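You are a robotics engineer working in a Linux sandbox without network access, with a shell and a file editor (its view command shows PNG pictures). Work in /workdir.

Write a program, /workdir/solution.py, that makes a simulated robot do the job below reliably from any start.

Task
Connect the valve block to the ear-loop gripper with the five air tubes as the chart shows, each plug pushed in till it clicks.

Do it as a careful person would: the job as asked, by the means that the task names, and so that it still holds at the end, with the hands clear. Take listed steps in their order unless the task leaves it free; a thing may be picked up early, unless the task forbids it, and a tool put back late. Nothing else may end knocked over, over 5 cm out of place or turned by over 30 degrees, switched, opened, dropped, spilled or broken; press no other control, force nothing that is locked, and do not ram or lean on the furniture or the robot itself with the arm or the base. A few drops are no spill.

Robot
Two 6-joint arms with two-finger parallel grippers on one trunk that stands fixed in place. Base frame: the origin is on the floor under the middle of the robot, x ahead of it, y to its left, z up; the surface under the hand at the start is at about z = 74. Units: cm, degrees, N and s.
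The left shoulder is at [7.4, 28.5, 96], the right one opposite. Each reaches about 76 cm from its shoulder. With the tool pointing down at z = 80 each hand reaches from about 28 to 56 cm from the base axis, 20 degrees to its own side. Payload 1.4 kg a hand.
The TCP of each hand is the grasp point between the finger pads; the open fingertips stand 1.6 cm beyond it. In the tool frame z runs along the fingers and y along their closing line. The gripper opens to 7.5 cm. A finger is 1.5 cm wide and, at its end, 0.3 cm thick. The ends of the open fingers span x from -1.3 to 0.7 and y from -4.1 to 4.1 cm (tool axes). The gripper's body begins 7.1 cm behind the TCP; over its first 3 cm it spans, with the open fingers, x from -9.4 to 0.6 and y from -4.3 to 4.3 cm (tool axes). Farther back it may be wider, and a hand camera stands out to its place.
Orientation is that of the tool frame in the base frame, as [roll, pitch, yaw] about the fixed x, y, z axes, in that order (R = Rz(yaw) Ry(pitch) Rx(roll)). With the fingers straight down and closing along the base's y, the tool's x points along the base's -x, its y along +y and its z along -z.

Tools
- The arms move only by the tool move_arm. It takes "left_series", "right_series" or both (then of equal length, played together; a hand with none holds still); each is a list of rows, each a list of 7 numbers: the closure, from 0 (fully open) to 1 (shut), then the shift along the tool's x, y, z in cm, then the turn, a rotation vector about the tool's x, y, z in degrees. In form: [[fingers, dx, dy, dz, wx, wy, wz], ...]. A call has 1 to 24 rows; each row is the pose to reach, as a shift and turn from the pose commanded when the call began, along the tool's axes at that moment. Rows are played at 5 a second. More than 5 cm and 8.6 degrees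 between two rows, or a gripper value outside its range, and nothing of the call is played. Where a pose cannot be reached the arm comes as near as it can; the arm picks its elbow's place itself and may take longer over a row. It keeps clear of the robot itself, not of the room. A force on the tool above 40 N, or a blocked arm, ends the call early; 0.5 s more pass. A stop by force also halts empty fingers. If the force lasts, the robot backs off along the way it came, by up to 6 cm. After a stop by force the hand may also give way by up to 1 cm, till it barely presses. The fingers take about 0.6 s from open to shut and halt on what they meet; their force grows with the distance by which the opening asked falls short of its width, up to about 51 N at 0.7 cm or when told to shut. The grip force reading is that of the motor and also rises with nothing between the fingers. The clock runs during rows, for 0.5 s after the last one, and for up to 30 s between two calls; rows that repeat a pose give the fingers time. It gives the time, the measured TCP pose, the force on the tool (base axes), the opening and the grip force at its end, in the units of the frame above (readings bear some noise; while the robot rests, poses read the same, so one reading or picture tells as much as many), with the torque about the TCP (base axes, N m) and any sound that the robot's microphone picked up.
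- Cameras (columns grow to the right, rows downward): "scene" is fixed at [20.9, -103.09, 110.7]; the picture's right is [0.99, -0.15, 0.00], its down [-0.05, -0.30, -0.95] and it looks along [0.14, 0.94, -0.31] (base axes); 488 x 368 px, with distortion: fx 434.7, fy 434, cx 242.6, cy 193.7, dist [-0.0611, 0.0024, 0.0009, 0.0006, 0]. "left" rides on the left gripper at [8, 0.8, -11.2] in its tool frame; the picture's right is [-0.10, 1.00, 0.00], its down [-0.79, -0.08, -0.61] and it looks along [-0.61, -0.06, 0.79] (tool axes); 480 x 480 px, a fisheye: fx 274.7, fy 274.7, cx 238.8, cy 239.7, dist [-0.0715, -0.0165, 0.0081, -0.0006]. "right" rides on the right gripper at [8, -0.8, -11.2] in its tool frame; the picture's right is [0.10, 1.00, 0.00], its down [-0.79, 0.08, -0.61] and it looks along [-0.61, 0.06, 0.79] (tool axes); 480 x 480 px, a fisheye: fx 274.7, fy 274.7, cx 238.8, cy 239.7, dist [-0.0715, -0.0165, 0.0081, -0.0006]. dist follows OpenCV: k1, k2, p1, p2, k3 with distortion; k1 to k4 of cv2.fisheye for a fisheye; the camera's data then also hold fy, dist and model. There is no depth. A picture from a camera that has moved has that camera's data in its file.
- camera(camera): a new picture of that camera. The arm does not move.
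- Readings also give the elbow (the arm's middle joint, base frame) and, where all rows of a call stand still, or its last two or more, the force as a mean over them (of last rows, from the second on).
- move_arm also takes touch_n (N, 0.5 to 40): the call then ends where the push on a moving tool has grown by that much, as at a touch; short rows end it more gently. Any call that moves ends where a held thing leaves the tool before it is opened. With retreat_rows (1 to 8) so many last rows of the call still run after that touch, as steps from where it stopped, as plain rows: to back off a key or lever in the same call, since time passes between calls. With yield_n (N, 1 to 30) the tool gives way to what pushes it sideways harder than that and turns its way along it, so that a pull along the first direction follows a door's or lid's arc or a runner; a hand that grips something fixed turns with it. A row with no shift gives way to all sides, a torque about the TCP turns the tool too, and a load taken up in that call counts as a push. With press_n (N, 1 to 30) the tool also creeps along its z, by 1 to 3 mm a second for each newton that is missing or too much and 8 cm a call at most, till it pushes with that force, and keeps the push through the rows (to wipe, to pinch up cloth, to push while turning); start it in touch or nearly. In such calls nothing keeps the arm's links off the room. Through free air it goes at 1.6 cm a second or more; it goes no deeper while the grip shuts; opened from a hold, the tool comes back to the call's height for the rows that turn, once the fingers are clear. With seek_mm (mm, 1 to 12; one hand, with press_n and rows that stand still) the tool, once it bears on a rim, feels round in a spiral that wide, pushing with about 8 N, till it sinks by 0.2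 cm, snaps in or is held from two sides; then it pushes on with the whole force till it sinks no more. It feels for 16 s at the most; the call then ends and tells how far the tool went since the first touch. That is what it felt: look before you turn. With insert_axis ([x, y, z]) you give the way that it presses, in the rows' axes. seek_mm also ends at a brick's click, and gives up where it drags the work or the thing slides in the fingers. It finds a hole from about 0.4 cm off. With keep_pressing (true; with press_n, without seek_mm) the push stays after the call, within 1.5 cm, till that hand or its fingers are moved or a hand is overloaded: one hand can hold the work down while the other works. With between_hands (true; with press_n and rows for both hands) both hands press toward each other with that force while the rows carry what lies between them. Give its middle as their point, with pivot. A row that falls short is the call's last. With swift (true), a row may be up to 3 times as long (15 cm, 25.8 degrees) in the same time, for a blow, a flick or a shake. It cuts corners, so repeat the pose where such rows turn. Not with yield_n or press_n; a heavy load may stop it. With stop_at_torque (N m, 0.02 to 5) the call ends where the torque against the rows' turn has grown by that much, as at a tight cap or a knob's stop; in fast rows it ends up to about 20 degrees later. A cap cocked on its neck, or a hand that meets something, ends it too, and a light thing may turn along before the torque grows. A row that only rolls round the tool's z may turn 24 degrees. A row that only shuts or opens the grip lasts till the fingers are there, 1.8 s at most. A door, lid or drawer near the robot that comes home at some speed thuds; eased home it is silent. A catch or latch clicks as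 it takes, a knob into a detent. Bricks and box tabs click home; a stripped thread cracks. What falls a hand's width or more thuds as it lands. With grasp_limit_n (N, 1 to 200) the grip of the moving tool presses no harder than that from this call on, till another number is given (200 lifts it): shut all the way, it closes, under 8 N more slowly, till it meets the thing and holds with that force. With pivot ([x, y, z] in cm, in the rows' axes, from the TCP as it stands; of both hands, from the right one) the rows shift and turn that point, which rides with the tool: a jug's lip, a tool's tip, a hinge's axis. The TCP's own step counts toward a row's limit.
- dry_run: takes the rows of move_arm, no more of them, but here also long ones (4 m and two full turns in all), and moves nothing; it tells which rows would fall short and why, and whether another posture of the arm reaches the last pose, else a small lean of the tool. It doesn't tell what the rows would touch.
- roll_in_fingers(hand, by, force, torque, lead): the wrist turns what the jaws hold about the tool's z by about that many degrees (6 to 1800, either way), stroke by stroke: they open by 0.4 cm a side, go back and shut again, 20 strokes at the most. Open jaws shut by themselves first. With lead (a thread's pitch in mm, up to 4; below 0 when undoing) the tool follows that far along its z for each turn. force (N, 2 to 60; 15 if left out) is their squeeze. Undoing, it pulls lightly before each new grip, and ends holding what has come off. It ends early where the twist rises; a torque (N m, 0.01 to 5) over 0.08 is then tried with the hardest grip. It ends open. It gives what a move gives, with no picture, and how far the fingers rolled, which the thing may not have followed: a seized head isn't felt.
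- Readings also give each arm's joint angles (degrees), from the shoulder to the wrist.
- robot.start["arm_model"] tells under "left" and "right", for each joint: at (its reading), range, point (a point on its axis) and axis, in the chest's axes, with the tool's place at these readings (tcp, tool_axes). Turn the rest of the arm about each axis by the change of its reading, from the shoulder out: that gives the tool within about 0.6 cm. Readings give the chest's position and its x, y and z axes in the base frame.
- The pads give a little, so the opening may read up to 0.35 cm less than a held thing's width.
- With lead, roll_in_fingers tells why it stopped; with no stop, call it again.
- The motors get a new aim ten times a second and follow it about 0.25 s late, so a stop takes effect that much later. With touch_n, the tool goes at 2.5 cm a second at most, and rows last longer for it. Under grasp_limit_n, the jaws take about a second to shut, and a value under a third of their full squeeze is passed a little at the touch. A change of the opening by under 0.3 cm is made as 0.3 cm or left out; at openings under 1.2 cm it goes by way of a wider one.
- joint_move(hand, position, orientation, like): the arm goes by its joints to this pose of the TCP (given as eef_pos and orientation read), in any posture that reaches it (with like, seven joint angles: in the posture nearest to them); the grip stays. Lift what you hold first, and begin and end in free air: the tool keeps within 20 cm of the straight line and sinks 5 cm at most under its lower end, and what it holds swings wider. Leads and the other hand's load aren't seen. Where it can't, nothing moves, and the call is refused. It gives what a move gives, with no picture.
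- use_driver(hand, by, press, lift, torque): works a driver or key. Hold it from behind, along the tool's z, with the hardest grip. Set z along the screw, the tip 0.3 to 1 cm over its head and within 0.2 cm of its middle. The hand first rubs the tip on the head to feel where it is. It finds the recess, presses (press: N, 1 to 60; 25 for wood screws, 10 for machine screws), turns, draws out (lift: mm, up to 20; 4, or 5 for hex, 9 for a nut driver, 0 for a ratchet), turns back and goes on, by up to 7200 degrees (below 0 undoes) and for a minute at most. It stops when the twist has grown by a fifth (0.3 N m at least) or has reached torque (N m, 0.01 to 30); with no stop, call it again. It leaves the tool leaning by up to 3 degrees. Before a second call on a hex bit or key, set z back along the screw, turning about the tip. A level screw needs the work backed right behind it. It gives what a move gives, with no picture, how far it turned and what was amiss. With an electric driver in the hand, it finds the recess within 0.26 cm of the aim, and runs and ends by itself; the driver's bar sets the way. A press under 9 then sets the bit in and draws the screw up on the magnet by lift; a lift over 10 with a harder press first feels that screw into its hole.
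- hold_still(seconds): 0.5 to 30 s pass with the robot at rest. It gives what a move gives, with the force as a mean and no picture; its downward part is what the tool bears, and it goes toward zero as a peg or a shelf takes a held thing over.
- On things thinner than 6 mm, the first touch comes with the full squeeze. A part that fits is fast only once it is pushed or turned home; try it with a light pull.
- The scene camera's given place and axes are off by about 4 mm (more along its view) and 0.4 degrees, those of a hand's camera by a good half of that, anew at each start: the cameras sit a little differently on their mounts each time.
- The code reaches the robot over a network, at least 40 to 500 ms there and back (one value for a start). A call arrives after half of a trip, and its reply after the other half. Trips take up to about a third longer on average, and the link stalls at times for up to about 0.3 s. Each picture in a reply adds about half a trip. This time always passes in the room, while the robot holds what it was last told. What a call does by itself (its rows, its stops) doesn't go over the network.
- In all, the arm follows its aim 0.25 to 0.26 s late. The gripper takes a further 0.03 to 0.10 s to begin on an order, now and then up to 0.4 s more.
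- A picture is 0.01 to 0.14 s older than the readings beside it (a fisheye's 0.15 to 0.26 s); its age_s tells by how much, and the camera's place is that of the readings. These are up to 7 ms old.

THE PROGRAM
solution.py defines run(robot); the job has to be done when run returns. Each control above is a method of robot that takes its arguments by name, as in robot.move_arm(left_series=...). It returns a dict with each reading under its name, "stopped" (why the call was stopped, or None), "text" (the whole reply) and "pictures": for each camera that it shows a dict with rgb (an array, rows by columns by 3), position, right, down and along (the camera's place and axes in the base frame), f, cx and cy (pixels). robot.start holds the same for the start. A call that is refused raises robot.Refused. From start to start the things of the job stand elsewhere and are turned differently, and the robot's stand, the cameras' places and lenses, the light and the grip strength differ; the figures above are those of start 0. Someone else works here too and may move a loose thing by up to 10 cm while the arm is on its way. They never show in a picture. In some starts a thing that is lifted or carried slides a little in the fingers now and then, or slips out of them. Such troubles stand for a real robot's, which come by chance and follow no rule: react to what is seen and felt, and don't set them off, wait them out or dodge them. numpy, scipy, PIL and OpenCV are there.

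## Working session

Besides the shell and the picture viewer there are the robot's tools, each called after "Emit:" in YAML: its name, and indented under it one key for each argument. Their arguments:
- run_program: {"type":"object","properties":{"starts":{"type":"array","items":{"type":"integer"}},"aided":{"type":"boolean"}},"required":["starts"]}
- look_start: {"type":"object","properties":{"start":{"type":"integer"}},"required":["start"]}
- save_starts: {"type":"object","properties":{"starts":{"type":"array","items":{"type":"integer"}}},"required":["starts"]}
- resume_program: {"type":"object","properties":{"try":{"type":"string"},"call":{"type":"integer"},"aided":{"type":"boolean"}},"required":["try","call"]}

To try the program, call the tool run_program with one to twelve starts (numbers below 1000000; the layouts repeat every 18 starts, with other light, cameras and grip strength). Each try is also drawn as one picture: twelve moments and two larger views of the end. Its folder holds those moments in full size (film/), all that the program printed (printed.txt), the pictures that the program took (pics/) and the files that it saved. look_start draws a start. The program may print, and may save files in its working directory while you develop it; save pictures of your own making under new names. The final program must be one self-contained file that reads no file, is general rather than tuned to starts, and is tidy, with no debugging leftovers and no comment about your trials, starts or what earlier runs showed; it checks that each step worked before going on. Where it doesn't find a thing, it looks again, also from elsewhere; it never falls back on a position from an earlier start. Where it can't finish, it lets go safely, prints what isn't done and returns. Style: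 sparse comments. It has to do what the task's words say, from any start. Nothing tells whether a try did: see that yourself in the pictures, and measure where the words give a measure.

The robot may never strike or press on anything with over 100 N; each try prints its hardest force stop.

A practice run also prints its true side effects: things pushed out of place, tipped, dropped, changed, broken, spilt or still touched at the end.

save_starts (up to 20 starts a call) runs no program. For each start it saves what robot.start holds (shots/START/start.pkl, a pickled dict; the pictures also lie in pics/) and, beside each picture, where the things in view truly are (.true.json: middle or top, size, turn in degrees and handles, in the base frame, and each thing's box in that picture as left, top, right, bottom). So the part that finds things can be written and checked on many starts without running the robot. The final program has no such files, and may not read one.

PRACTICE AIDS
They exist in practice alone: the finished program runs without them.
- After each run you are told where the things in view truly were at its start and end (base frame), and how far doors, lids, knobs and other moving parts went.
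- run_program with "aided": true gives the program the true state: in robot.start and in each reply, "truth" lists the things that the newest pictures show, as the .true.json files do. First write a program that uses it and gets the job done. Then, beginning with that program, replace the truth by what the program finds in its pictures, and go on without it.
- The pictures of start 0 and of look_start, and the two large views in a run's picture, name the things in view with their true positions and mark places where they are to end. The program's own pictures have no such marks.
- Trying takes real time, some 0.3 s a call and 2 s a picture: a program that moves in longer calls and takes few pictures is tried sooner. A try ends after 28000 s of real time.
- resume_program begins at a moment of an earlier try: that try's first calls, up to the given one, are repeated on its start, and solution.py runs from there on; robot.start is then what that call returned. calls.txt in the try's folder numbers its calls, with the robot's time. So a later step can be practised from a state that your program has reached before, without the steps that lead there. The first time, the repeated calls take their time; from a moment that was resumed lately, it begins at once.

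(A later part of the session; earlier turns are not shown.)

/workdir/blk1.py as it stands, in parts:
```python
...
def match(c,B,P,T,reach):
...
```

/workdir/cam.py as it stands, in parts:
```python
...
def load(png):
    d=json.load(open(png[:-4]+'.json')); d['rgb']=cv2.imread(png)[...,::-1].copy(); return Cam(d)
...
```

Emit:
run_program:
  starts: [324,325,326,327,328,329,330,331,332,333,334,335]

```text
start 324: the program ran to its end; ended at 640 s after 459 calls; force stops 1, the hardest at 40 N; side effects: none; picture: runs/044_start324/film.png
truly, at the start (base frame, cm): blue air tube middle [29.8, -10.8, 74.3]; blue plug middle [31.1, 17.9, 74.7], turned -3.0 degrees; blue plug middle [28.6, -39.6, 74.7], turned -4.0 degrees; red air tube middle [37.6, -7.2, 74.3]; red plug middle [40.7, 21.5, 74.7], turned -6.0 degrees; red plug middle [34.6, -35.8, 74.7], turned -6.0 degrees; yellow air tube middle [26.9, -24.8, 74.3]; yellow plug middle [24.7, 4.0, 74.7], turned 5.0 degrees; yellow plug middle [29.2, -53.5, 74.7], turned 4.0 degrees; green air tube middle [40.7, -19.3, 74.3]; green plug middle [42.1, 9.4, 74.7], turned -7.0 degrees; green plug middle [41.0, -48.1, 74.7], turned 1.0 degrees; black air tube middle [39.1, -25.6, 74.3]; black plug middle [39.7, 3.2, 74.7], turned -4.0 degrees; black plug middle [39.3, -54.4, 74.7], turned 0.0 degrees
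truly, at the end (base frame, cm): blue air tube middle [43.9, -11.0, 80.4]; blue plug middle [49.5, 3.9, 78.7], turned 27.0 degrees; blue plug middle [49.5, -27.3, 78.7], turned 162.0 degrees; red air tube middle [46.1, -15.3, 80.1]; red plug middle [49.5, -0.3, 78.7], turned 29.0 degrees; red plug middle [49.5, -23.1, 78.7], turned -180.0 degrees; yellow air tube middle [45.2, -20.9, 81.1]; yellow plug middle [49.5, -4.5, 78.7], turned 31.0 degrees; yellow plug middle [49.5, -35.7, 78.7], turned 180.0 degrees; green air tube middle [47.1, -21.2, 81.6]; green plug middle [49.5, -8.7, 78.7], turned 29.0 degrees; green plug middle [49.5, -39.9, 78.7], turned -120.0 degrees; black air tube middle [46.1, -20.8, 81.2]; black plug middle [49.5, -12.9, 78.7], turned 28.0 degrees; black plug middle [49.5, -31.5, 78.7], turned -104.0 degrees
Trying again: a move was stopped: stopped in row 1 (right hand): the force on the tool passed its limit at 40 N (the readings are from after the stop); the commanded pose is now the measured one

start 325: the program ran to its end; ended at 615 s after 447 calls; force stops 0; side effects: none; picture: runs/044_start325/film.png
truly, at the start (base frame, cm): blue air tube middle [24.0, -15.0, 74.3]; blue plug middle [23.8, 13.8, 74.7], turned 0.0 degrees; blue plug middle [24.2, -43.8, 74.7], turned 0.0 degrees; red air tube middle [31.8, -13.1, 74.4]; red plug middle [32.1, 15.7, 74.7], turned 0.0 degrees; red plug middle [28.7, -41.6, 74.7], turned -17.0 degrees; yellow air tube middle [26.8, -4.8, 74.3]; yellow plug middle [24.1, 23.9, 74.7], turned 5.0 degrees; yellow plug middle [29.5, -33.4, 74.7], turned 5.0 degrees; green air tube middle [36.8, -5.7, 74.3]; green plug middle [39.4, 23.0, 74.7], turned -5.0 degrees; green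 plug middle [34.2, -34.4, 74.7], turned -5.0 degrees; black air tube middle [30.2, -20.2, 74.3]; black plug middle [28.9, 8.3, 74.7], turned 5.0 degrees; black plug middle [33.2, -48.8, 74.7], turned 4.0 degrees; tube chart middle [67.8, -6.3, 87.3], turned -94.0 degrees
truly, at the end (base frame, cm): blue air tube middle [39.0, -5.6, 81.4]; blue plug middle [44.5, 8.9, 78.7], turned 27.0 degrees; blue plug middle [44.5, -22.3, 78.7], turned 59.0 degrees; red air tube middle [42.1, -10.3, 79.5]; red plug middle [44.5, 4.7, 78.7], turned 26.0 degrees; red plug middle [44.5, -18.1, 78.7], turned 180.0 degrees; yellow air tube middle [39.9, -14.7, 80.4]; yellow plug middle [44.5, 0.5, 78.7], turned 29.0 degrees; yellow plug middle [44.5, -30.7, 78.7], turned -180.0 degrees; green air tube middle [42.4, -17.1, 81.8]; green plug middle [44.5, -3.7, 78.7], turned 28.0 degrees; green plug middle [44.6, -34.9, 78.7], turned -147.0 degrees; black air tube middle [41.1, -20.7, 79.8]; black plug middle [44.5, -7.9, 78.7], turned 29.0 degrees; black plug middle [44.5, -26.5, 78.7], turned 180.0 degrees
Trying again: the fingers do not get round the black plug

start 326: the program ran to its end; ended at 440 s after 304 calls; force stops 0; side effects: none; picture: runs/044_start326/film.png
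truly, at the start (base frame, cm): blue air tube middle [34.8, -15.1, 74.3]; blue plug middle [33.5, 13.7, 74.7], turned 3.0 degrees; blue plug middle [36.1, -43.9, 74.7], turned 3.0 degrees; red air tube middle [42.9, 1.6, 74.3]; red plug middle [43.4, 30.4, 74.7], turned -2.0 degrees; red plug middle [42.1, -27.1, 74.7], turned -8.0 degrees; yellow air tube middle [31.5, -5.1, 74.3]; yellow plug middle [32.1, 23.7, 74.7], turned -1.0 degrees; yellow plug middle [30.9, -33.9, 74.7], turned -1.0 degrees; green air tube middle [45.8, -7.7, 74.3]; green plug middle [45.9, 21.1, 74.7], turned 0.0 degrees; green plug middle [45.7, -36.5, 74.7], turned 0.0 degrees; black air tube middle [40.3, -11.4, 74.3]; black plug middle [39.9, 17.4, 74.7], turned 1.0 degrees; black plug middle [41.0, -40.2, 74.7], turned 2.0 degrees
truly, at the end (base frame, cm): blue air tube middle [52.8, -2.2, 80.7]; blue plug middle [54.5, 13.9, 78.7], turned 31.0 degrees; blue plug middle [54.5, -17.3, 78.7], turned 147.0 degrees; red air tube middle [54.0, -3.2, 81.0]; red plug middle [54.5, 9.7, 78.7], turned 26.0 degrees; red plug middle [54.5, -13.1, 78.7], turned -179.0 degrees; yellow air tube middle [51.8, -10.2, 80.8]; yellow plug middle [54.5, 5.5, 78.7], turned 28.0 degrees; yellow plug middle [54.5, -25.7, 78.7], turned 160.0 degrees; green air tube middle [56.0, -14.1, 84.0]; green plug middle [54.5, 1.3, 78.7], turned 30.0 degrees; green plug middle [54.5, -29.9, 78.7], turned 180.0 degrees; black air tube middle [63.4, -14.9, 84.6]; black plug middle [54.5, -2.9, 78.7], turned 29.0 degrees; black plug middle [54.5, -21.5, 78.7], turned -180.0 degrees

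start 327: the program ran to its end; ended at 469 s after 345 calls; force stops 0; side effects: none; picture: runs/044_start327/film.png
truly, at the start (base frame, cm): blue air tube middle [34.3, -1.8, 74.3]; blue plug middle [34.1, 27.0, 74.7], turned 0.0 degrees; blue plug middle [34.6, -30.6, 74.7], turned 0.0 degrees; red air tube middle [41.8, -9.9, 74.3]; red plug middle [40.7, 18.8, 74.7], turned 6.0 degrees; red plug middle [41.5, -38.8, 74.7], turned -1.0 degrees; yellow air tube middle [29.3, -0.7, 74.3]; yellow plug middle [29.3, 28.1, 74.7], turned 0.0 degrees; yellow plug middle [29.2, -29.5, 74.7], turned 0.0 degrees; green air tube middle [43.5, -2.6, 74.3]; green plug middle [42.1, 26.2, 74.7], turned -1.0 degrees; green plug middle [44.4, -31.4, 74.7], turned 0.0 degrees; black air tube middle [40.9, 3.8, 74.3]; black plug middle [43.3, 32.5, 74.7], turned -3.0 degrees; black plug middle [38.6, -24.9, 74.7], turned -5.0 degrees
truly, at the end (base frame, cm): blue air tube middle [52.2, -2.1, 81.5]; blue plug middle [54.5, 13.9, 78.7], turned 29.0 degrees; blue plug middle [54.5, -17.3, 78.7], turned 139.0 degrees; red air tube middle [54.0, -4.5, 80.3]; red plug middle [54.5, 9.7, 78.7], turned 29.0 degrees; red plug middle [54.5, -13.1, 78.8], turned 118.0 degrees; yellow air tube middle [50.5, -8.8, 81.2]; yellow plug middle [54.5, 5.5, 78.7], turned 30.0 degrees; yellow plug middle [54.5, -25.7, 78.7], turned 93.0 degrees; green air tube middle [56.5, -13.6, 83.4]; green plug middle [54.5, 1.3, 78.7], turned 2.0 degrees; green plug middle [54.5, -29.9, 78.7], turned -159.0 degrees; black air tube middle [53.4, -11.5, 80.1]; black plug middle [54.5, -2.9, 78.7], turned 22.0 degrees; black plug middle [54.5, -21.5, 78.7], turned -120.0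 degrees

start 328: the program ran to its end; ended at 609 s after 471 calls; force stops 1, the hardest at 47 N; side effects: none; picture: runs/044_start328/film.png
truly, at the start (base frame, cm): blue air tube middle [29.8, -19.8, 74.3]; blue plug middle [28.1, 9.0, 74.7], turned 3.0 degrees; blue plug middle [31.6, -48.5, 74.7], turned 3.0 degrees; red air tube middle [34.9, -7.1, 74.3]; red plug middle [35.0, 21.8, 74.7], turned 0.0 degrees; red plug middle [34.7, -35.8, 74.7], turned 0.0 degrees; yellow air tube middle [24.3, -16.9, 74.3]; yellow plug middle [22.5, 11.8, 74.7], turned 3.0 degrees; yellow plug middle [26.0, -45.7, 74.7], turned 3.0 degrees; green air tube middle [43.0, -11.4, 74.3]; green plug middle [44.3, 17.4, 74.7], turned -2.0 degrees; green plug middle [41.8, -40.2, 74.7], turned -2.0 degrees; black air tube middle [32.1, -13.3, 74.3]; black plug middle [31.2, 15.4, 74.7], turned 2.0 degrees; black plug middle [33.0, -42.1, 74.7], turned 2.0 degrees
truly, at the end (base frame, cm): blue air tube middle [46.0, -6.6, 80.0]; blue plug middle [49.5, 8.9, 78.7], turned 27.0 degrees; blue plug middle [49.5, -22.3, 78.7], turned 156.0 degrees; red air tube middle [47.9, -12.6, 80.0]; red plug middle [49.5, 4.7, 78.7], turned 28.0 degrees; red plug middle [49.5, -18.1, 78.7], turned 151.0 degrees; yellow air tube middle [46.2, -15.2, 80.7]; yellow plug middle [49.5, 0.5, 78.7], turned 27.0 degrees; yellow plug middle [49.5, -30.7, 78.7], turned 178.0 degrees; green air tube middle [47.6, -19.2, 81.4]; green plug middle [49.5, -3.7, 78.7], turned 28.0 degrees; green plug middle [49.5, -34.9, 78.7], turned -160.0 degrees; black air tube middle [47.0, -18.8, 80.8]; black plug middle [49.5, -7.9, 78.7], turned 27.0 degrees; black plug middle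 [49.5, -26.5, 78.7], turned -146.0 degrees; tube chart middle [73.2, -22.4, 87.3], turned -97.0 degrees
Trying again: a move was stopped: the robot is in its own way

start 329: the program ran to its end; ended at 655 s after 418 calls; force stops 0; side effects: none; picture: runs/044_start329/film.png
truly, at the start (base frame, cm): blue air tube middle [30.0, 7.5, 74.3]; blue plug middle [32.6, 36.2, 74.7], turned -5.0 degrees; blue plug middle [27.4, -21.2, 74.7], turned -5.0 degrees; red air tube middle [36.7, -6.9, 74.3]; red plug middle [37.0, 21.9, 74.7], turned -1.0 degrees; red plug middle [36.4, -35.7, 74.7], turned -1.0 degrees; yellow air tube middle [25.5, -7.1, 74.3]; yellow plug middle [25.4, 21.6, 74.7], turned 0.0 degrees; yellow plug middle [25.6, -36.0, 74.7], turned 0.0 degrees; green air tube middle [43.1, -3.1, 74.3]; green plug middle [45.6, 25.6, 74.7], turned -5.0 degrees; green plug middle [40.8, -31.7, 74.7], turned 0.0 degrees; black air tube middle [42.5, 4.1, 74.4]; black plug middle [41.7, 32.9, 74.7], turned 0.0 degrees; black plug middle [43.3, -24.5, 74.7], turned 8.0 degrees
truly, at the end (base frame, cm): blue air tube middle [43.8, 3.8, 80.0]; blue plug middle [49.5, 18.9, 78.7], turned 30.0 degrees; blue plug middle [49.5, -12.3, 78.7], turned 144.0 degrees; red air tube middle [46.4, 0.8, 79.1]; red plug middle [49.5, 14.7, 78.7], turned 29.0 degrees; red plug middle [49.5, -8.1, 78.7], turned 153.0 degrees; yellow air tube middle [47.9, -4.9, 81.4]; yellow plug middle [49.5, 10.5, 78.7], turned 29.0 degrees; yellow plug middle [49.5, -20.7, 78.7], turned 158.0 degrees; green air tube middle [46.8, -7.5, 81.2]; green plug middle [49.5, 6.3, 78.7], turned 29.0 degrees; green plug middle [49.5, -24.9, 78.7], turned 180.0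 degrees; black air tube middle [51.7, -4.3, 80.4]; black plug middle [49.5, 2.1, 78.7], turned 30.0 degrees; black plug middle [49.5, -16.5, 78.7], turned 0.0 degrees
Trying again: the fingers do not get round the black plug
Trying again: the fingers do not get round the black plug
Trying again: the grip on the green plug reads 0.0 cm

start 330: the program ran to its end; ended at 807 s after 475 calls; force stops 1, the hardest at 43 N; side effects: none; picture: runs/044_start330/film.png
truly, at the start (base frame, cm): blue air tube middle [35.3, 4.1, 74.4]; blue plug middle [38.3, 32.0, 74.7], turned -17.0 degrees; blue plug middle [33.7, -24.1, 74.7], turned -7.0 degrees; red air tube middle [42.1, -3.0, 74.3]; red plug middle [42.1, 25.8, 74.7], turned 0.0 degrees; red plug middle [42.1, -31.8, 74.7], turned 0.0 degrees; yellow air tube middle [34.2, 10.2, 74.5]; yellow plug middle [36.1, 38.0, 74.7], turned -20.0 degrees; yellow plug middle [35.8, -18.0, 74.7], turned -7.0 degrees; green air tube middle [46.5, -1.8, 74.3]; green plug middle [46.0, 27.0, 74.7], turned 1.0 degrees; green plug middle [47.0, -30.6, 74.7], turned 1.0 degrees; black air tube middle [38.6, -11.1, 74.3]; black plug middle [38.4, 17.7, 74.7], turned 0.0 degrees; black plug middle [38.8, -39.9, 74.7], turned 0.0 degrees
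truly, at the end (base frame, cm): blue air tube middle [49.6, -1.3, 79.8]; blue plug middle [54.5, 18.9, 78.7], turned 26.0 degrees; blue plug middle [54.5, -12.3, 78.7], turned 123.0 degrees; red air tube middle [51.2, -1.2, 79.3]; red plug middle [54.5, 14.7, 78.7], turned 29.0 degrees; red plug middle [54.5, -8.1, 78.7], turned 148.0 degrees; yellow air tube middle [50.4, -6.1, 80.2]; yellow plug middle [54.5, 10.5, 78.7], turned 60.0 degrees; yellow plug middle [54.5, -20.7, 78.7], turned -120.0 degrees; green air tube middle [49.9, -9.9, 79.9]; green plug middle [54.5, 6.3, 78.7], turned 29.0 degrees; green plug middle [54.5, -24.9, 78.7], turned 145.0 degrees; black air tube middle [49.7, -7.6, 79.4]; black plug middle [54.5, 2.1, 78.7], turned 28.0 degrees; black plug middle [54.5, -16.5, 78.7], turned 154.0 degrees
Trying again: a move was stopped: stopped in row 8 (right hand): the force on the tool passed its limit at 43 N (the readings are from after the stop); the commanded pose is now the measured one

start 331: the program ran to its end; ended at 848 s after 483 calls; force stops 1, the hardest at 40 N; side effects: none; picture: runs/044_start331/film.png
truly, at the start (base frame, cm): blue air tube middle [32.0, -21.2, 74.3]; blue plug middle [29.8, 7.5, 74.7], turned 4.0 degrees; blue plug middle [33.9, -49.9, 74.7], turned 4.0 degrees; red air tube middle [44.2, -6.0, 74.4]; red plug middle [44.1, 22.7, 74.7], turned -2.0 degrees; red plug middle [42.8, -34.6, 74.7], turned -4.0 degrees; yellow air tube middle [24.4, -5.4, 74.3]; yellow plug middle [23.7, 23.3, 74.7], turned 1.0 degrees; yellow plug middle [25.0, -34.2, 74.7], turned 1.0 degrees; green air tube middle [42.2, -11.6, 74.3]; green plug middle [47.2, 16.4, 74.7], turned -14.0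 degrees; green plug middle [40.7, -40.1, 74.7], turned -8.0 degrees; black air tube middle [36.0, -3.6, 74.3]; black plug middle [39.6, 24.9, 74.7], turned -7.0 degrees; black plug middle [30.6, -31.8, 74.7], turned -23.0 degrees; tube chart middle [71.3, -15.7, 87.3], turned -93.0 degrees
truly, at the end (base frame, cm): blue air tube middle [47.2, -9.0, 79.5]; blue plug middle [49.5, 8.9, 78.7], turned 29.0 degrees; blue plug middle [49.5, -22.3, 78.7], turned 121.0 degrees; red air tube middle [45.7, -12.1, 79.5]; red plug middle [49.5, 4.7, 78.7], turned 22.0 degrees; red plug middle [49.5, -18.1, 78.7], turned 34.0 degrees; yellow air tube middle [46.8, -15.8, 80.8]; yellow plug middle [49.5, 0.5, 78.7], turned 29.0 degrees; yellow plug middle [49.5, -30.7, 78.7], turned 121.0 degrees; green air tube middle [47.2, -19.5, 81.3]; green plug middle [49.5, -3.7, 78.7], turned 30.0 degrees; green plug middle [49.5, -34.9, 78.7], turned 149.0 degrees; black air tube middle [46.3, -18.2, 80.4]; black plug middle [49.5, -7.9, 78.7], turned 30.0 degrees; black plug middle [49.5, -26.5, 78.7], turned -157.0 degrees; tube chart middle [71.3, -15.7, 87.3], turned -93.0 degrees
Trying again: a move was stopped: stopped in row 1 (right hand): the force on the tool passed its limit at 40 N (the readings are from after the stop); the commanded pose is now the measured one
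Trying again: the fingers missed the red tube

start 332: the program ran to its end; ended at 557 s after 377 calls; force stops 0; side effects: none; picture: runs/044_start332/film.png
truly, at the start (base frame, cm): blue air tube middle [31.5, 6.7, 74.3]; blue plug middle [31.1, 35.4, 74.7], turned 2.0 degrees; blue plug middle [30.1, -22.0, 74.7], turned -6.0 degrees; red air tube middle [45.9, -12.4, 74.4]; red plug middle [41.5, 15.9, 74.7], turned 1.0 degrees; red plug middle [51.4, -40.6, 74.7], turned 10.0 degrees; yellow air tube middle [27.4, -4.2, 74.3]; yellow plug middle [28.3, 24.6, 74.7], turned -2.0 degrees; yellow plug middle [26.6, -33.0, 74.7], turned -2.0 degrees; green air tube middle [44.2, -3.3, 74.3]; green plug middle [46.6, 25.1, 74.7], turned 3.0 degrees; green plug middle [41.6, -31.9, 74.7], turned -7.0 degrees; black air tube middle [36.1, -3.9, 74.3]; black plug middle [39.8, 24.7, 74.7], turned -7.0 degrees; black plug middle [32.2, -32.5, 74.7], turned -9.0 degrees
truly, at the end (base frame, cm): blue air tube middle [50.1, 2.8, 79.6]; blue plug middle [54.5, 18.9, 78.7], turned 29.0 degrees; blue plug middle [54.5, -12.3, 78.7], turned -179.0 degrees; red air tube middle [53.1, -0.8, 80.1]; red plug middle [54.5, 14.7, 78.7], turned 29.0 degrees; red plug middle [54.5, -8.1, 78.7], turned 150.0 degrees; yellow air tube middle [54.1, -8.1, 82.3]; yellow plug middle [54.5, 10.5, 78.7], turned 29.0 degrees; yellow plug middle [54.5, -20.7, 78.7], turned 179.0 degrees; green air tube middle [52.9, -10.2, 81.2]; green plug middle [54.5, 6.3, 78.7], turned 29.0 degrees; green plug middle [54.5, -24.9, 78.7], turned 179.0 degrees; black air tube middle [57.1, -13.0, 81.8]; black plug middle [54.5, 2.1, 78.7], turned 25.0 degrees; black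 plug middle [54.5, -16.5, 78.7], turned 180.0 degrees

start 333: the program ran to its end; ended at 896 s after 629 calls; force stops 0; side effects: none; picture: runs/044_start333/film.png
truly, at the start (base frame, cm): blue air tube middle [25.6, -4.1, 74.3]; blue plug middle [28.5, 24.6, 74.7], turned -6.0 degrees; blue plug middle [22.7, -32.7, 74.7], turned -6.0 degrees; red air tube middle [32.4, -10.0, 74.3]; red plug middle [32.8, 18.8, 74.7], turned -1.0 degrees; red plug middle [32.0, -38.8, 74.7], turned -1.0 degrees; yellow air tube middle [19.3, -12.5, 74.3]; yellow plug middle [18.2, 16.3, 74.7], turned 2.0 degrees; yellow plug middle [20.4, -41.3, 74.7], turned 2.0 degrees; green air tube middle [37.6, -8.7, 74.3]; green plug middle [39.1, 20.0, 74.7], turned -3.0 degrees; green plug middle [36.1, -37.5, 74.7], turned -3.0 degrees; black air tube middle [33.6, -22.0, 74.3]; black plug middle [33.9, 6.8, 74.7], turned -1.0 degrees; black plug middle [33.4, -50.8, 74.7], turned -1.0 degrees; tube chart middle [65.5, -11.7, 87.3], turned -92.0 degrees
truly, at the end (base frame, cm): blue air tube middle [40.1, -6.3, 81.0]; blue plug middle [44.5, 8.9, 78.7], turned 31.0 degrees; blue plug middle [44.5, -22.3, 78.7], turned 122.0 degrees; red air tube middle [40.2, -8.5, 80.3]; red plug middle [44.5, 4.7, 78.7], turned 24.0 degrees; red plug middle [44.5, -18.1, 78.7], turned 152.0 degrees; yellow air tube middle [40.5, -14.6, 81.4]; yellow plug middle [44.5, 0.5, 78.7], turned 30.0 degrees; yellow plug middle [44.5, -30.7, 78.8], turned 138.0 degrees; green air tube middle [40.6, -19.0, 81.0]; green plug middle [44.5, -3.7, 78.7], turned 30.0 degrees; green plug middle [44.5, -34.9, 78.7], turned -149.0 degrees; black air tube middle [43.7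, -18.5, 81.5]; black plug middle [44.5, -7.9, 78.7], turned 21.0 degrees; black plug middle [44.5, -26.5, 78.7], turned -147.0 degrees; tube chart middle [65.5, -11.7, 87.3], turned -92.0 degrees
Trying again: the fingers missed the red tube
Trying again: the fingers missed the blue tube
Trying again: the fingers missed the blue tube
Trying again: the fingers missed the red tube
Trying again: a move was stopped: the robot is in its own way

start 334: the program ran to its end; ended at 510 s after 368 calls; force stops 0; side effects: none; picture: runs/044_start334/film.png
truly, at the start (base frame, cm): blue air tube middle [29.5, -15.0, 74.3]; blue plug middle [29.0, 13.8, 74.7], turned 2.0 degrees; blue plug middle [28.8, -43.7, 74.7], turned 0.0 degrees; red air tube middle [39.6, -1.5, 74.3]; red plug middle [42.5, 27.1, 74.7], turned -6.0 degrees; red plug middle [36.7, -30.1, 74.7], turned -2.0 degrees; yellow air tube middle [27.6, -16.8, 74.5]; yellow plug middle [25.3, 11.9, 74.7], turned 0.0 degrees; yellow plug middle [31.7, -45.3, 74.7], turned -172.0 degrees; green air tube middle [34.9, 4.3, 74.3]; green plug middle [28.8, 32.3, 74.7], turned 11.0 degrees; green plug middle [39.9, -23.8, 74.7], turned 9.0 degrees; black air tube middle [36.3, -4.4, 74.4]; black plug middle [38.3, 23.4, 74.7], turned 16.0 degrees; black plug middle [33.4, -32.6, 74.7], turned 7.0 degrees
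truly, at the end (base frame, cm): blue air tube middle [47.6, -1.7, 80.5]; blue plug middle [49.5, 13.9, 78.7], turned 29.0 degrees; blue plug middle [49.5, -17.3, 78.7], turned 144.0 degrees; red air tube middle [47.9, -3.5, 79.8]; red plug middle [49.5, 9.7, 78.7], turned 29.0 degrees; red plug middle [49.5, -13.1, 78.7], turned 150.0 degrees; yellow air tube middle [48.4, -12.8, 80.3]; yellow plug middle [49.5, 5.5, 78.7], turned 90.0 degrees; yellow plug middle [49.5, -25.7, 78.7], turned 59.0 degrees; green air tube middle [48.1, -11.8, 80.3]; green plug middle [49.5, 1.3, 78.7], turned 30.0 degrees; green plug middle [49.5, -29.9, 78.7], turned -160.0 degrees; black air tube middle [48.9, -16.8, 81.6]; black plug middle [49.5, -2.9, 78.7], turned 29.0 degrees; black plug middle [49.5, -21.5, 78.7], turned -159.0 degrees

start 335: the program ran to its end; ended at 632 s after 392 calls; force stops 0; side effects: none; picture: runs/044_start335/film.png
truly, at the start (base frame, cm): blue air tube middle [24.2, -6.8, 74.3]; blue plug middle [24.3, 22.0, 74.7], turned 0.0 degrees; blue plug middle [24.0, -35.6, 74.7], turned 0.0 degrees; red air tube middle [36.1, -17.7, 74.4]; red plug middle [33.8, 9.2, 74.7], turned -25.0 degrees; red plug middle [41.2, -45.2, 74.7], turned 4.0 degrees; yellow air tube middle [18.7, -0.6, 74.3]; yellow plug middle [17.8, 28.2, 74.7], turned 2.0 degrees; yellow plug middle [19.5, -29.4, 74.7], turned 2.0 degrees; green air tube middle [36.6, -1.3, 74.3]; green plug middle [36.6, 27.3, 74.7], turned -2.0 degrees; green plug middle [35.8, -29.4, 74.7], turned 12.0 degrees; black air tube middle [30.6, -13.7, 74.3]; black plug middle [28.4, 15.0, 74.7], turned 4.0 degrees; black plug middle [32.7, -42.4, 74.7], turned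 4.0 degrees; tube chart middle [66.1, 0.1, 87.3], turned -84.0 degrees
truly, at the end (base frame, cm): blue air tube middle [40.6, -1.0, 80.3]; blue plug middle [44.5, 13.9, 78.7], turned 30.0 degrees; blue plug middle [44.5, -17.3, 78.7], turned 152.0 degrees; red air tube middle [45.1, -7.6, 81.6]; red plug middle [44.5, 9.7, 78.7], turned 35.0 degrees; red plug middle [44.5, -13.1, 78.7], turned 121.0 degrees; yellow air tube middle [42.0, -10.6, 81.2]; yellow plug middle [44.5, 5.5, 78.7], turned 30.0 degrees; yellow plug middle [44.5, -25.7, 78.7], turned 150.0 degrees; green air tube middle [43.8, -11.4, 82.4]; green plug middle [44.5, 1.3, 78.7], turned 30.0 degrees; green plug middle [44.5, -29.9, 78.7], turned -151.0 degrees; black air tube middle [44.1, -15.7, 81.4]; black plug middle [44.5, -2.9, 78.7], turned 29.0 degrees; black plug middle [44.5, -21.5, 78.8], turned 166.0 degrees; tube chart middle [66.1, 0.1, 87.3], turned -84.0 degrees
Trying again: a move was stopped: the robot is in its own way
Trying again: a move was stopped: the robot is in its own way
```

```bash
cd /workdir && cmp solution.py final_044.py && cmp solution.py runs/044_start335/solution.py && echo same; for r in 029 034 038 044; do echo "== $r"; for d in runs/${r}_*; do echo "$d own_way=$(grep -c 'own way' $d/printed.txt) force=$(grep -c 'passed its limit' $d/printed.txt) other=$(grep -v -e 'own way' -e 'passed its limit' $d/printed.txt | grep -c .)"; done; done; ls runs/044_start335/pics | head -5
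```

```text
same
== 029
runs/029_start200 own_way=0 force=0 other=0
runs/029_start201 own_way=0 force=0 other=1
runs/029_start202 own_way=0 force=0 other=2
runs/029_start203 own_way=0 force=0 other=15
runs/029_start204 own_way=0 force=0 other=0
runs/029_start205 own_way=0 force=0 other=0
runs/029_start206 own_way=0 force=0 other=0
runs/029_start207 own_way=1 force=0 other=0
runs/029_start208 own_way=0 force=0 other=0
runs/029_start209 own_way=2 force=0 other=0
runs/029_start210 own_way=1 force=0 other=2
runs/029_start211 own_way=0 force=0 other=0
== 034
runs/034_start300 own_way=0 force=0 other=1
runs/034_start301 own_way=0 force=0 other=1
runs/034_start302 own_way=0 force=0 other=0
runs/034_start303 own_way=0 force=0 other=0
runs/034_start304 own_way=0 force=0 other=0
runs/034_start305 own_way=0 force=0 other=1
runs/034_start306 own_way=0 force=1 other=1
runs/034_start307 own_way=0 force=0 other=1
runs/034_start308 own_way=0 force=0 other=0
runs/034_start309 own_way=0 force=0 other=5
runs/034_start310 own_way=0 force=0 other=0
runs/034_start311 own_way=0 force=0 other=1
== 038
runs/038_start312 own_way=0 force=0 other=0
runs/038_start313 own_way=0 force=0 other=0
runs/038_start314 own_way=0 force=0 other=1
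runs/038_start315 own_way=6 force=4 other=0
runs/038_start316 own_way=0 force=0 other=0
runs/038_start317 own_way=0 force=0 other=1
runs/038_start318 own_way=0 force=0 other=0
runs/038_start319 own_way=0 force=0 other=0
runs/038_start320 own_way=0 force=0 other=0
runs/038_start321 own_way=0 force=0 other=0
runs/038_start322 own_way=0 force=0 other=0
runs/038_start323 own_way=0 force=0 other=0
== 044
runs/044_start324 own_way=0 force=1 other=0
runs/044_start325 own_way=0 force=0 other=1
runs/044_start326 own_way=0 force=0 other=0
runs/044_start327 own_way=0 force=0 other=0
runs/044_start328 own_way=1 force=0 other=0
runs/044_start329 own_way=0 force=0 other=3
runs/044_start330 own_way=0 force=1 other=0
runs/044_start331 own_way=0 force=1 other=1
runs/044_start332 own_way=0 force=0 other=0
runs/044_start333 own_way=1 force=0 other=4
runs/044_start334 own_way=0 force=0 other=0
runs/044_start335 own_way=2 force=0 other=0
000_left.json
000_left.png
000_right.json
000_right.png
000_scene.json
```

View /workdir/runs/044_start335/film.png

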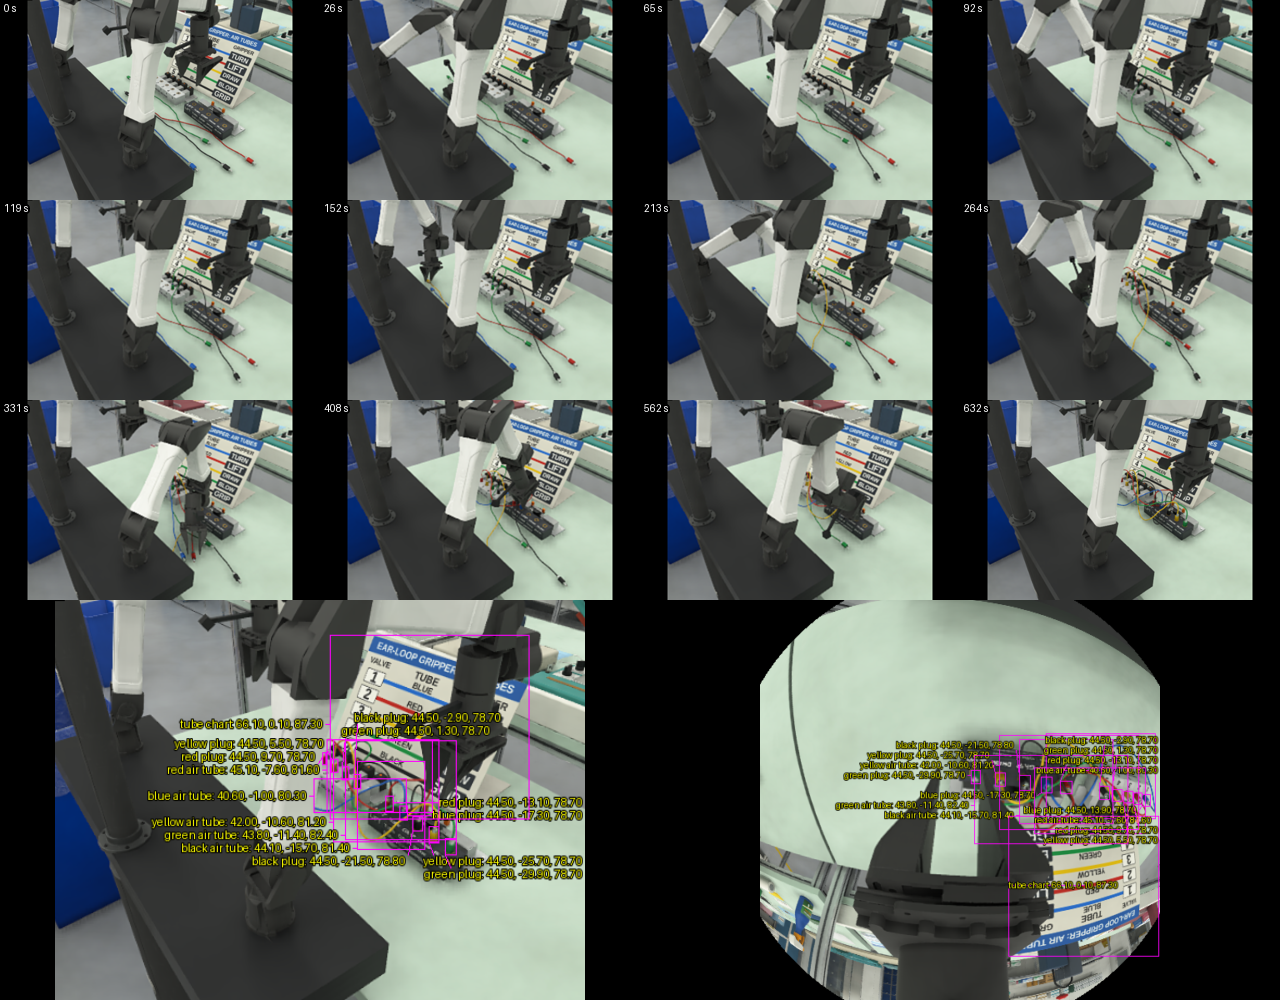

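```bash
cd /workdir && cat > t47.py <<'EOF'
import sys,json,glob,re,numpy as np
run=sys.argv[1]; lo=int(sys.argv[2]); hi=int(sys.argv[3])
calls=[l.split() for l in open(f'runs/{run}/calls.txt') if re.match(r'\d+ ',l)]
files=sorted(glob.glob(f'runs/{run}/pics/*.json'))
files=[f for f in files if not f.split('/')[-1].startswith('000') and 'true' not in f]
cams=[c for c in calls if c[-1]=='camera']
print(len(files),len(cams),files[:3])
it=iter(files); last=0; line=''
for c in calls:
    n,t=int(c[0]),float(c[1]); dt=t-last; last=t
    if c[-1]=='camera':
        f=next(it); j=json.load(open(f))
        if lo<=n<=hi: print(f"{n} {line} -> {f.split('/')[-1][:-5]} {np.round(j['position'],1)} {np.round(j['along'],2)}")
        line=''
    else: line+=f' {dt:.1f}'
EOF
python3 t47.py 044_start324 170 459
```

```text
177 177 ['runs/044_start324/pics/002_left.json', 'runs/044_start324/pics/003_right.json', 'runs/044_start324/pics/005_left.json']
170  3.7 -> 200_left [41.  18.4 94.7] [-0.08 -0.1  -0.99]
172  2.7 -> 202_left [40.9 21.3 90.6] [-0.08 -0.1  -0.99]
174  2.3 -> 204_left [40.8 21.3 88.5] [-0.09 -0.1  -0.99]
177  1.9 1.5 -> 208_left [40.4 18.2 94.8] [-0.08 -0.09 -0.99]
179  4.4 -> 210_left [33.5  0.8 86.4] [ 0.99 -0.11  0.02]
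181  2.4 -> 212_left [34.5  0.6 82.3] [ 0.99 -0.1   0.02]
183  3.5 -> 214_left [34.5  0.8 80.7] [ 0.99 -0.1  -0.01]
187  3.3 1.6 2.4 -> 219_left [34.5  0.7 80.1] [ 0.99 -0.1   0.02]
190  1.8 1.6 -> 222_left [28.9  0.  88.3] [ 0.99 -0.1   0.04]
194  2.4 1.8 1.3 -> 226_left [ 25.8  22.3 110.5] [ 0.61 -0.11 -0.78]
195  -> 227_right [ 25.9 -35.2 110.3] [ 0.6   0.09 -0.8 ]
197  3.7 -> 230_left [30.9 14.9 94.6] [-0.09 -0.09 -0.99]
199  2.7 -> 232_left [31.2 17.8 90.7] [-0.1  -0.1  -0.99]
201  2.3 -> 234_left [31.1 17.4 88.6] [-0.09 -0.08 -0.99]
204  1.8 1.2 -> 237_left [31.1 14.7 94.6] [-0.09 -0.1  -0.99]
206  4.4 -> 240_left [33.7  4.9 86.6] [ 0.99 -0.11  0.02]
208  2.4 -> 242_left [34.5  5.4 82.1] [ 0.99 -0.11  0.03]
210  3.3 -> 244_left [34.4  5.  80.5] [ 1.   -0.1   0.01]
214  3.3 1.6 2.3 -> 248_left [34.6  5.1 80.2] [ 0.99 -0.11  0.02]
217  1.7 1.6 -> 252_left [29.1  4.8 88.2] [ 0.99 -0.11  0.06]
221  2.4 1.9 1.2 -> 256_left [ 26.1  22.3 110.5] [ 0.61 -0.11 -0.79]
222  -> 257_right [ 26.  -35.2 110.3] [ 0.6   0.08 -0.8 ]
224  3.1 -> 259_right [ 35.6 -37.4  95. ] [-0.07  0.08 -0.99]
226  2.5 -> 261_right [ 34.5 -40.   90.9] [-0.08  0.08 -0.99]
228  2.4 -> 264_right [ 34.7 -39.7  89.7] [-0.07  0.06 -1.  ]
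231  1.7 1.2 -> 267_right [ 35.8 -37.3  95.1] [-0.06  0.08 -1.  ]
233  4.2 -> 269_right [ 33.5 -24.6  86.1] [1.   0.08 0.02]
235  2.6 -> 271_right [ 34.9 -24.3  81.9] [1.   0.08 0.03]
237  3.3 -> 273_right [ 34.9 -24.   80.7] [1.   0.08 0.02]
241  3.3 1.6 2.1 -> 278_right [ 35.1 -24.2  80.4] [1.   0.08 0.03]
245  2.9 1.6 2.3 -> 282_right [ 34.9 -24.2  78. ] [0.99 0.08 0.15]
248  1.7 1.7 -> 285_right [ 29.7 -24.2  86.4] [0.98 0.07 0.2 ]
252  2.6 1.8 1.3 -> 290_left [ 26.   22.3 110.4] [ 0.6  -0.11 -0.79]
253  -> 291_right [ 26.  -35.  110.3] [ 0.6   0.08 -0.8 ]
255  2.9 -> 293_right [ 28.3 -46.6  93.2] [ 0.17  0.6  -0.79]
257  2.0 -> 295_right [ 33.1 -34.   95.2] [ 0.18  0.29 -0.94]
259  2.4 -> 297_right [ 31.9 -34.5  90.3] [ 0.17  0.29 -0.94]
261  2.3 -> 299_right [ 31.8 -35.   88.7] [ 0.17  0.29 -0.94]
263  2.4 -> 301_right [ 31.8 -35.1  88.7] [ 0.17  0.29 -0.94]
273  1.8 1.2 1.0 0.8 1.7 1.2 1.8 1.9 1.2 -> 312_left [ 25.7  22.4 110.4] [ 0.6  -0.11 -0.79]
274  -> 313_right [ 26.  -35.  110.3] [ 0.59  0.08 -0.8 ]
276  2.9 -> 315_right [ 25.8 -43.4  93.1] [ 0.11  0.6  -0.79]
278  2.2 -> 317_right [ 30.2 -29.2  95.2] [ 0.2   0.27 -0.94]
280  2.4 -> 319_right [ 29.  -29.7  90.5] [ 0.19  0.27 -0.94]
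282  2.5 -> 322_right [ 28.8 -29.9  88.7] [ 0.21  0.27 -0.94]
292  1.7 1.2 1.1 0.8 1.6 1.3 1.8 1.8 1.3 -> 332_left [ 25.9  22.3 110.6] [ 0.61 -0.11 -0.78]
293  -> 333_right [ 25.5 -35.2 110. ] [ 0.59  0.09 -0.8 ]
295  3.1 -> 335_right [ 24.2 -39.6  93.4] [ 0.05  0.61 -0.79]
297  2.5 -> 337_right [ 24.5 -39.3  88.3] [ 0.05  0.61 -0.79]
299  2.3 -> 340_right [ 24.1 -39.3  86.5] [ 0.04  0.61 -0.79]
310  1.1 1.2 1.0 1.1 1.4 1.7 1.2 3.0 1.8 1.3 -> 351_left [ 25.7  22.4 110.4] [ 0.6  -0.11 -0.79]
311  -> 352_right [ 25.9 -35.  110.5] [ 0.59  0.08 -0.8 ]
313  3.6 -> 354_right [ 30.  -35.1  95. ] [-0.13  0.33 -0.94]
315  2.5 -> 357_right [ 30.5 -35.7  90.1] [-0.15  0.32 -0.94]
317  2.4 -> 359_right [ 30.5 -36.6  88.5] [-0.15  0.31 -0.94]
327  1.8 1.2 1.0 1.5 1.6 1.2 3.1 1.8 1.3 -> 369_left [ 25.8  22.3 110.5] [ 0.61 -0.11 -0.79]
328  -> 370_right [ 26.  -35.2 110. ] [ 0.6   0.08 -0.8 ]
330  3.9 -> 372_right [ 32.1 -31.2  94.8] [-0.11  0.01 -0.99]
332  2.5 -> 375_right [ 33.3 -33.5  90.8] [-0.11  0.02 -0.99]
334  2.5 -> 377_right [ 33.1 -33.9  89. ] [-0.09  0.02 -1.  ]
336  2.6 -> 379_right [ 33.1 -33.7  89. ] [-0.09  0.01 -1.  ]
339  1.8 1.2 -> 382_right [ 32.3 -30.9  95.2] [-0.1   0.02 -0.99]
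341  4.7 -> 384_right [ 33.4 -28.9  85.9] [1.   0.08 0.02]
343  2.7 -> 386_right [ 35.3 -28.7  81.9] [1.   0.07 0.03]
345  3.5 -> 388_right [ 34.9 -28.4  80.4] [1.   0.08 0.01]
349  3.4 1.6 2.3 -> 393_right [ 35.2 -28.4  79.8] [1.   0.08 0.03]
352  1.7 1.7 -> 396_right [ 29.9 -28.6  87.8] [1.   0.07 0.06]
356  2.2 1.8 1.5 -> 400_left [ 25.8  22.3 110.5] [ 0.61 -0.11 -0.79]
357  -> 401_right [ 26.1 -35.1 110.4] [ 0.6   0.08 -0.8 ]
359  3.2 -> 403_right [ 39.  -41.2  95. ] [-0.08  0.08 -0.99]
361  2.6 -> 405_right [ 38.3 -44.   91. ] [-0.07  0.07 -0.99]
363  2.6 -> 407_right [ 38.2 -43.6  89.4] [-0.07  0.06 -1.  ]
366  2.0 1.2 -> 410_right [ 38.8 -41.4  95.5] [-0.07  0.07 -0.99]
368  4.4 -> 413_right [ 33.8 -32.7  86.3] [1.   0.08 0.02]
370  2.6 -> 415_right [ 35.2 -32.8  82.5] [1.   0.07 0.03]
372  3.7 -> 417_right [ 34.8 -32.7  81. ] [1.   0.08 0.01]
376  3.3 1.7 2.0 -> 421_right [ 35.1 -32.7  80.6] [1.   0.08 0.04]
379  2.2 1.6 -> 424_right [ 36.5 -32.9  88. ] [ 0.91  0.08 -0.41]
381  2.3 -> 426_right [ 36.7 -32.7  87. ] [ 0.92  0.08 -0.38]
383  1.8 -> 428_right [ 36.7 -32.7  87. ] [ 0.92  0.08 -0.38]
389  2.3 1.4 1.5 1.2 2.0 -> 435_right [ 36.7 -32.7  86.5] [ 0.91  0.09 -0.4 ]
392  1.8 1.6 -> 438_right [ 30.9 -32.5  94.5] [ 0.92  0.09 -0.38]
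396  1.6 1.9 1.2 -> 442_left [ 25.8  22.4 110.4] [ 0.6  -0.1  -0.79]
397  -> 443_right [ 25.9 -35.  110.3] [ 0.59  0.08 -0.8 ]
399  3.5 -> 445_right [ 25.2 -33.9  94.9] [-0.1   0.05 -0.99]
401  2.7 -> 447_right [ 24.9 -36.9  90.9] [-0.08  0.06 -1.  ]
403  2.3 -> 449_right [ 24.5 -36.9  89.4] [-0.08  0.06 -1.  ]
406  1.9 1.4 -> 452_right [ 25.3 -34.   95.5] [-0.08  0.06 -1.  ]
408  4.8 -> 455_right [ 33.6 -37.   86.1] [1.   0.08 0.02]
410  2.6 -> 457_right [ 35.3 -37.   82.1] [1.   0.08 0.03]
412  3.6 -> 459_right [ 34.9 -37.   80.6] [1.   0.07 0.01]
416  3.3 1.9 2.3 -> 463_right [ 35.  -36.7  79.8] [1.   0.08 0.03]
419  1.7 1.7 -> 466_right [ 29.4 -36.7  88.1] [0.99 0.07 0.08]
423  2.4 1.8 1.3 -> 470_left [ 25.7  22.3 110.5] [ 0.6  -0.11 -0.79]
424  -> 471_right [ 26.1 -35.2 110.3] [ 0.59  0.09 -0.8 ]
426  3.7 -> 473_right [ 42.  -35.2  94.9] [-0.11  0.04 -0.99]
428  2.4 -> 476_right [ 42.6 -37.8  90.8] [-0.11  0.03 -0.99]
430  2.3 -> 478_right [ 42.6 -38.   89.1] [-0.1   0.03 -1.  ]
433  1.8 1.2 -> 481_right [ 42.  -35.1  95.1] [-0.1   0.03 -0.99]
435  5.0 -> 483_right [ 33.4 -41.   86. ] [1.   0.09 0.01]
437  2.6 -> 485_right [ 35.2 -41.1  81.8] [1.   0.08 0.04]
439  3.6 -> 487_right [ 35.  -41.2  80.8] [1.   0.08 0.01]
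443  3.3 1.6 2.3 -> 491_right [ 35.1 -41.3  79.6] [1.   0.08 0.04]
446  1.7 1.7 -> 494_right [ 29.2 -41.4  88. ] [1.   0.08 0.05]
449  2.4 2.2 -> 498_left [28.1 -3.8 88.8] [ 1.   -0.1  -0.01]
452  2.4 2.1 -> 501_right [ 28.9 -32.7  88.7] [1.   0.08 0.04]
454  1.2 -> 503_right [ 29.  -28.8  89.8] [1.   0.07 0.04]
458  2.3 1.8 1.3 -> 507_left [ 26.   22.3 110.4] [ 0.6  -0.11 -0.79]
459  -> 508_right [ 26.  -35.  110.6] [ 0.6   0.08 -0.8 ]
```

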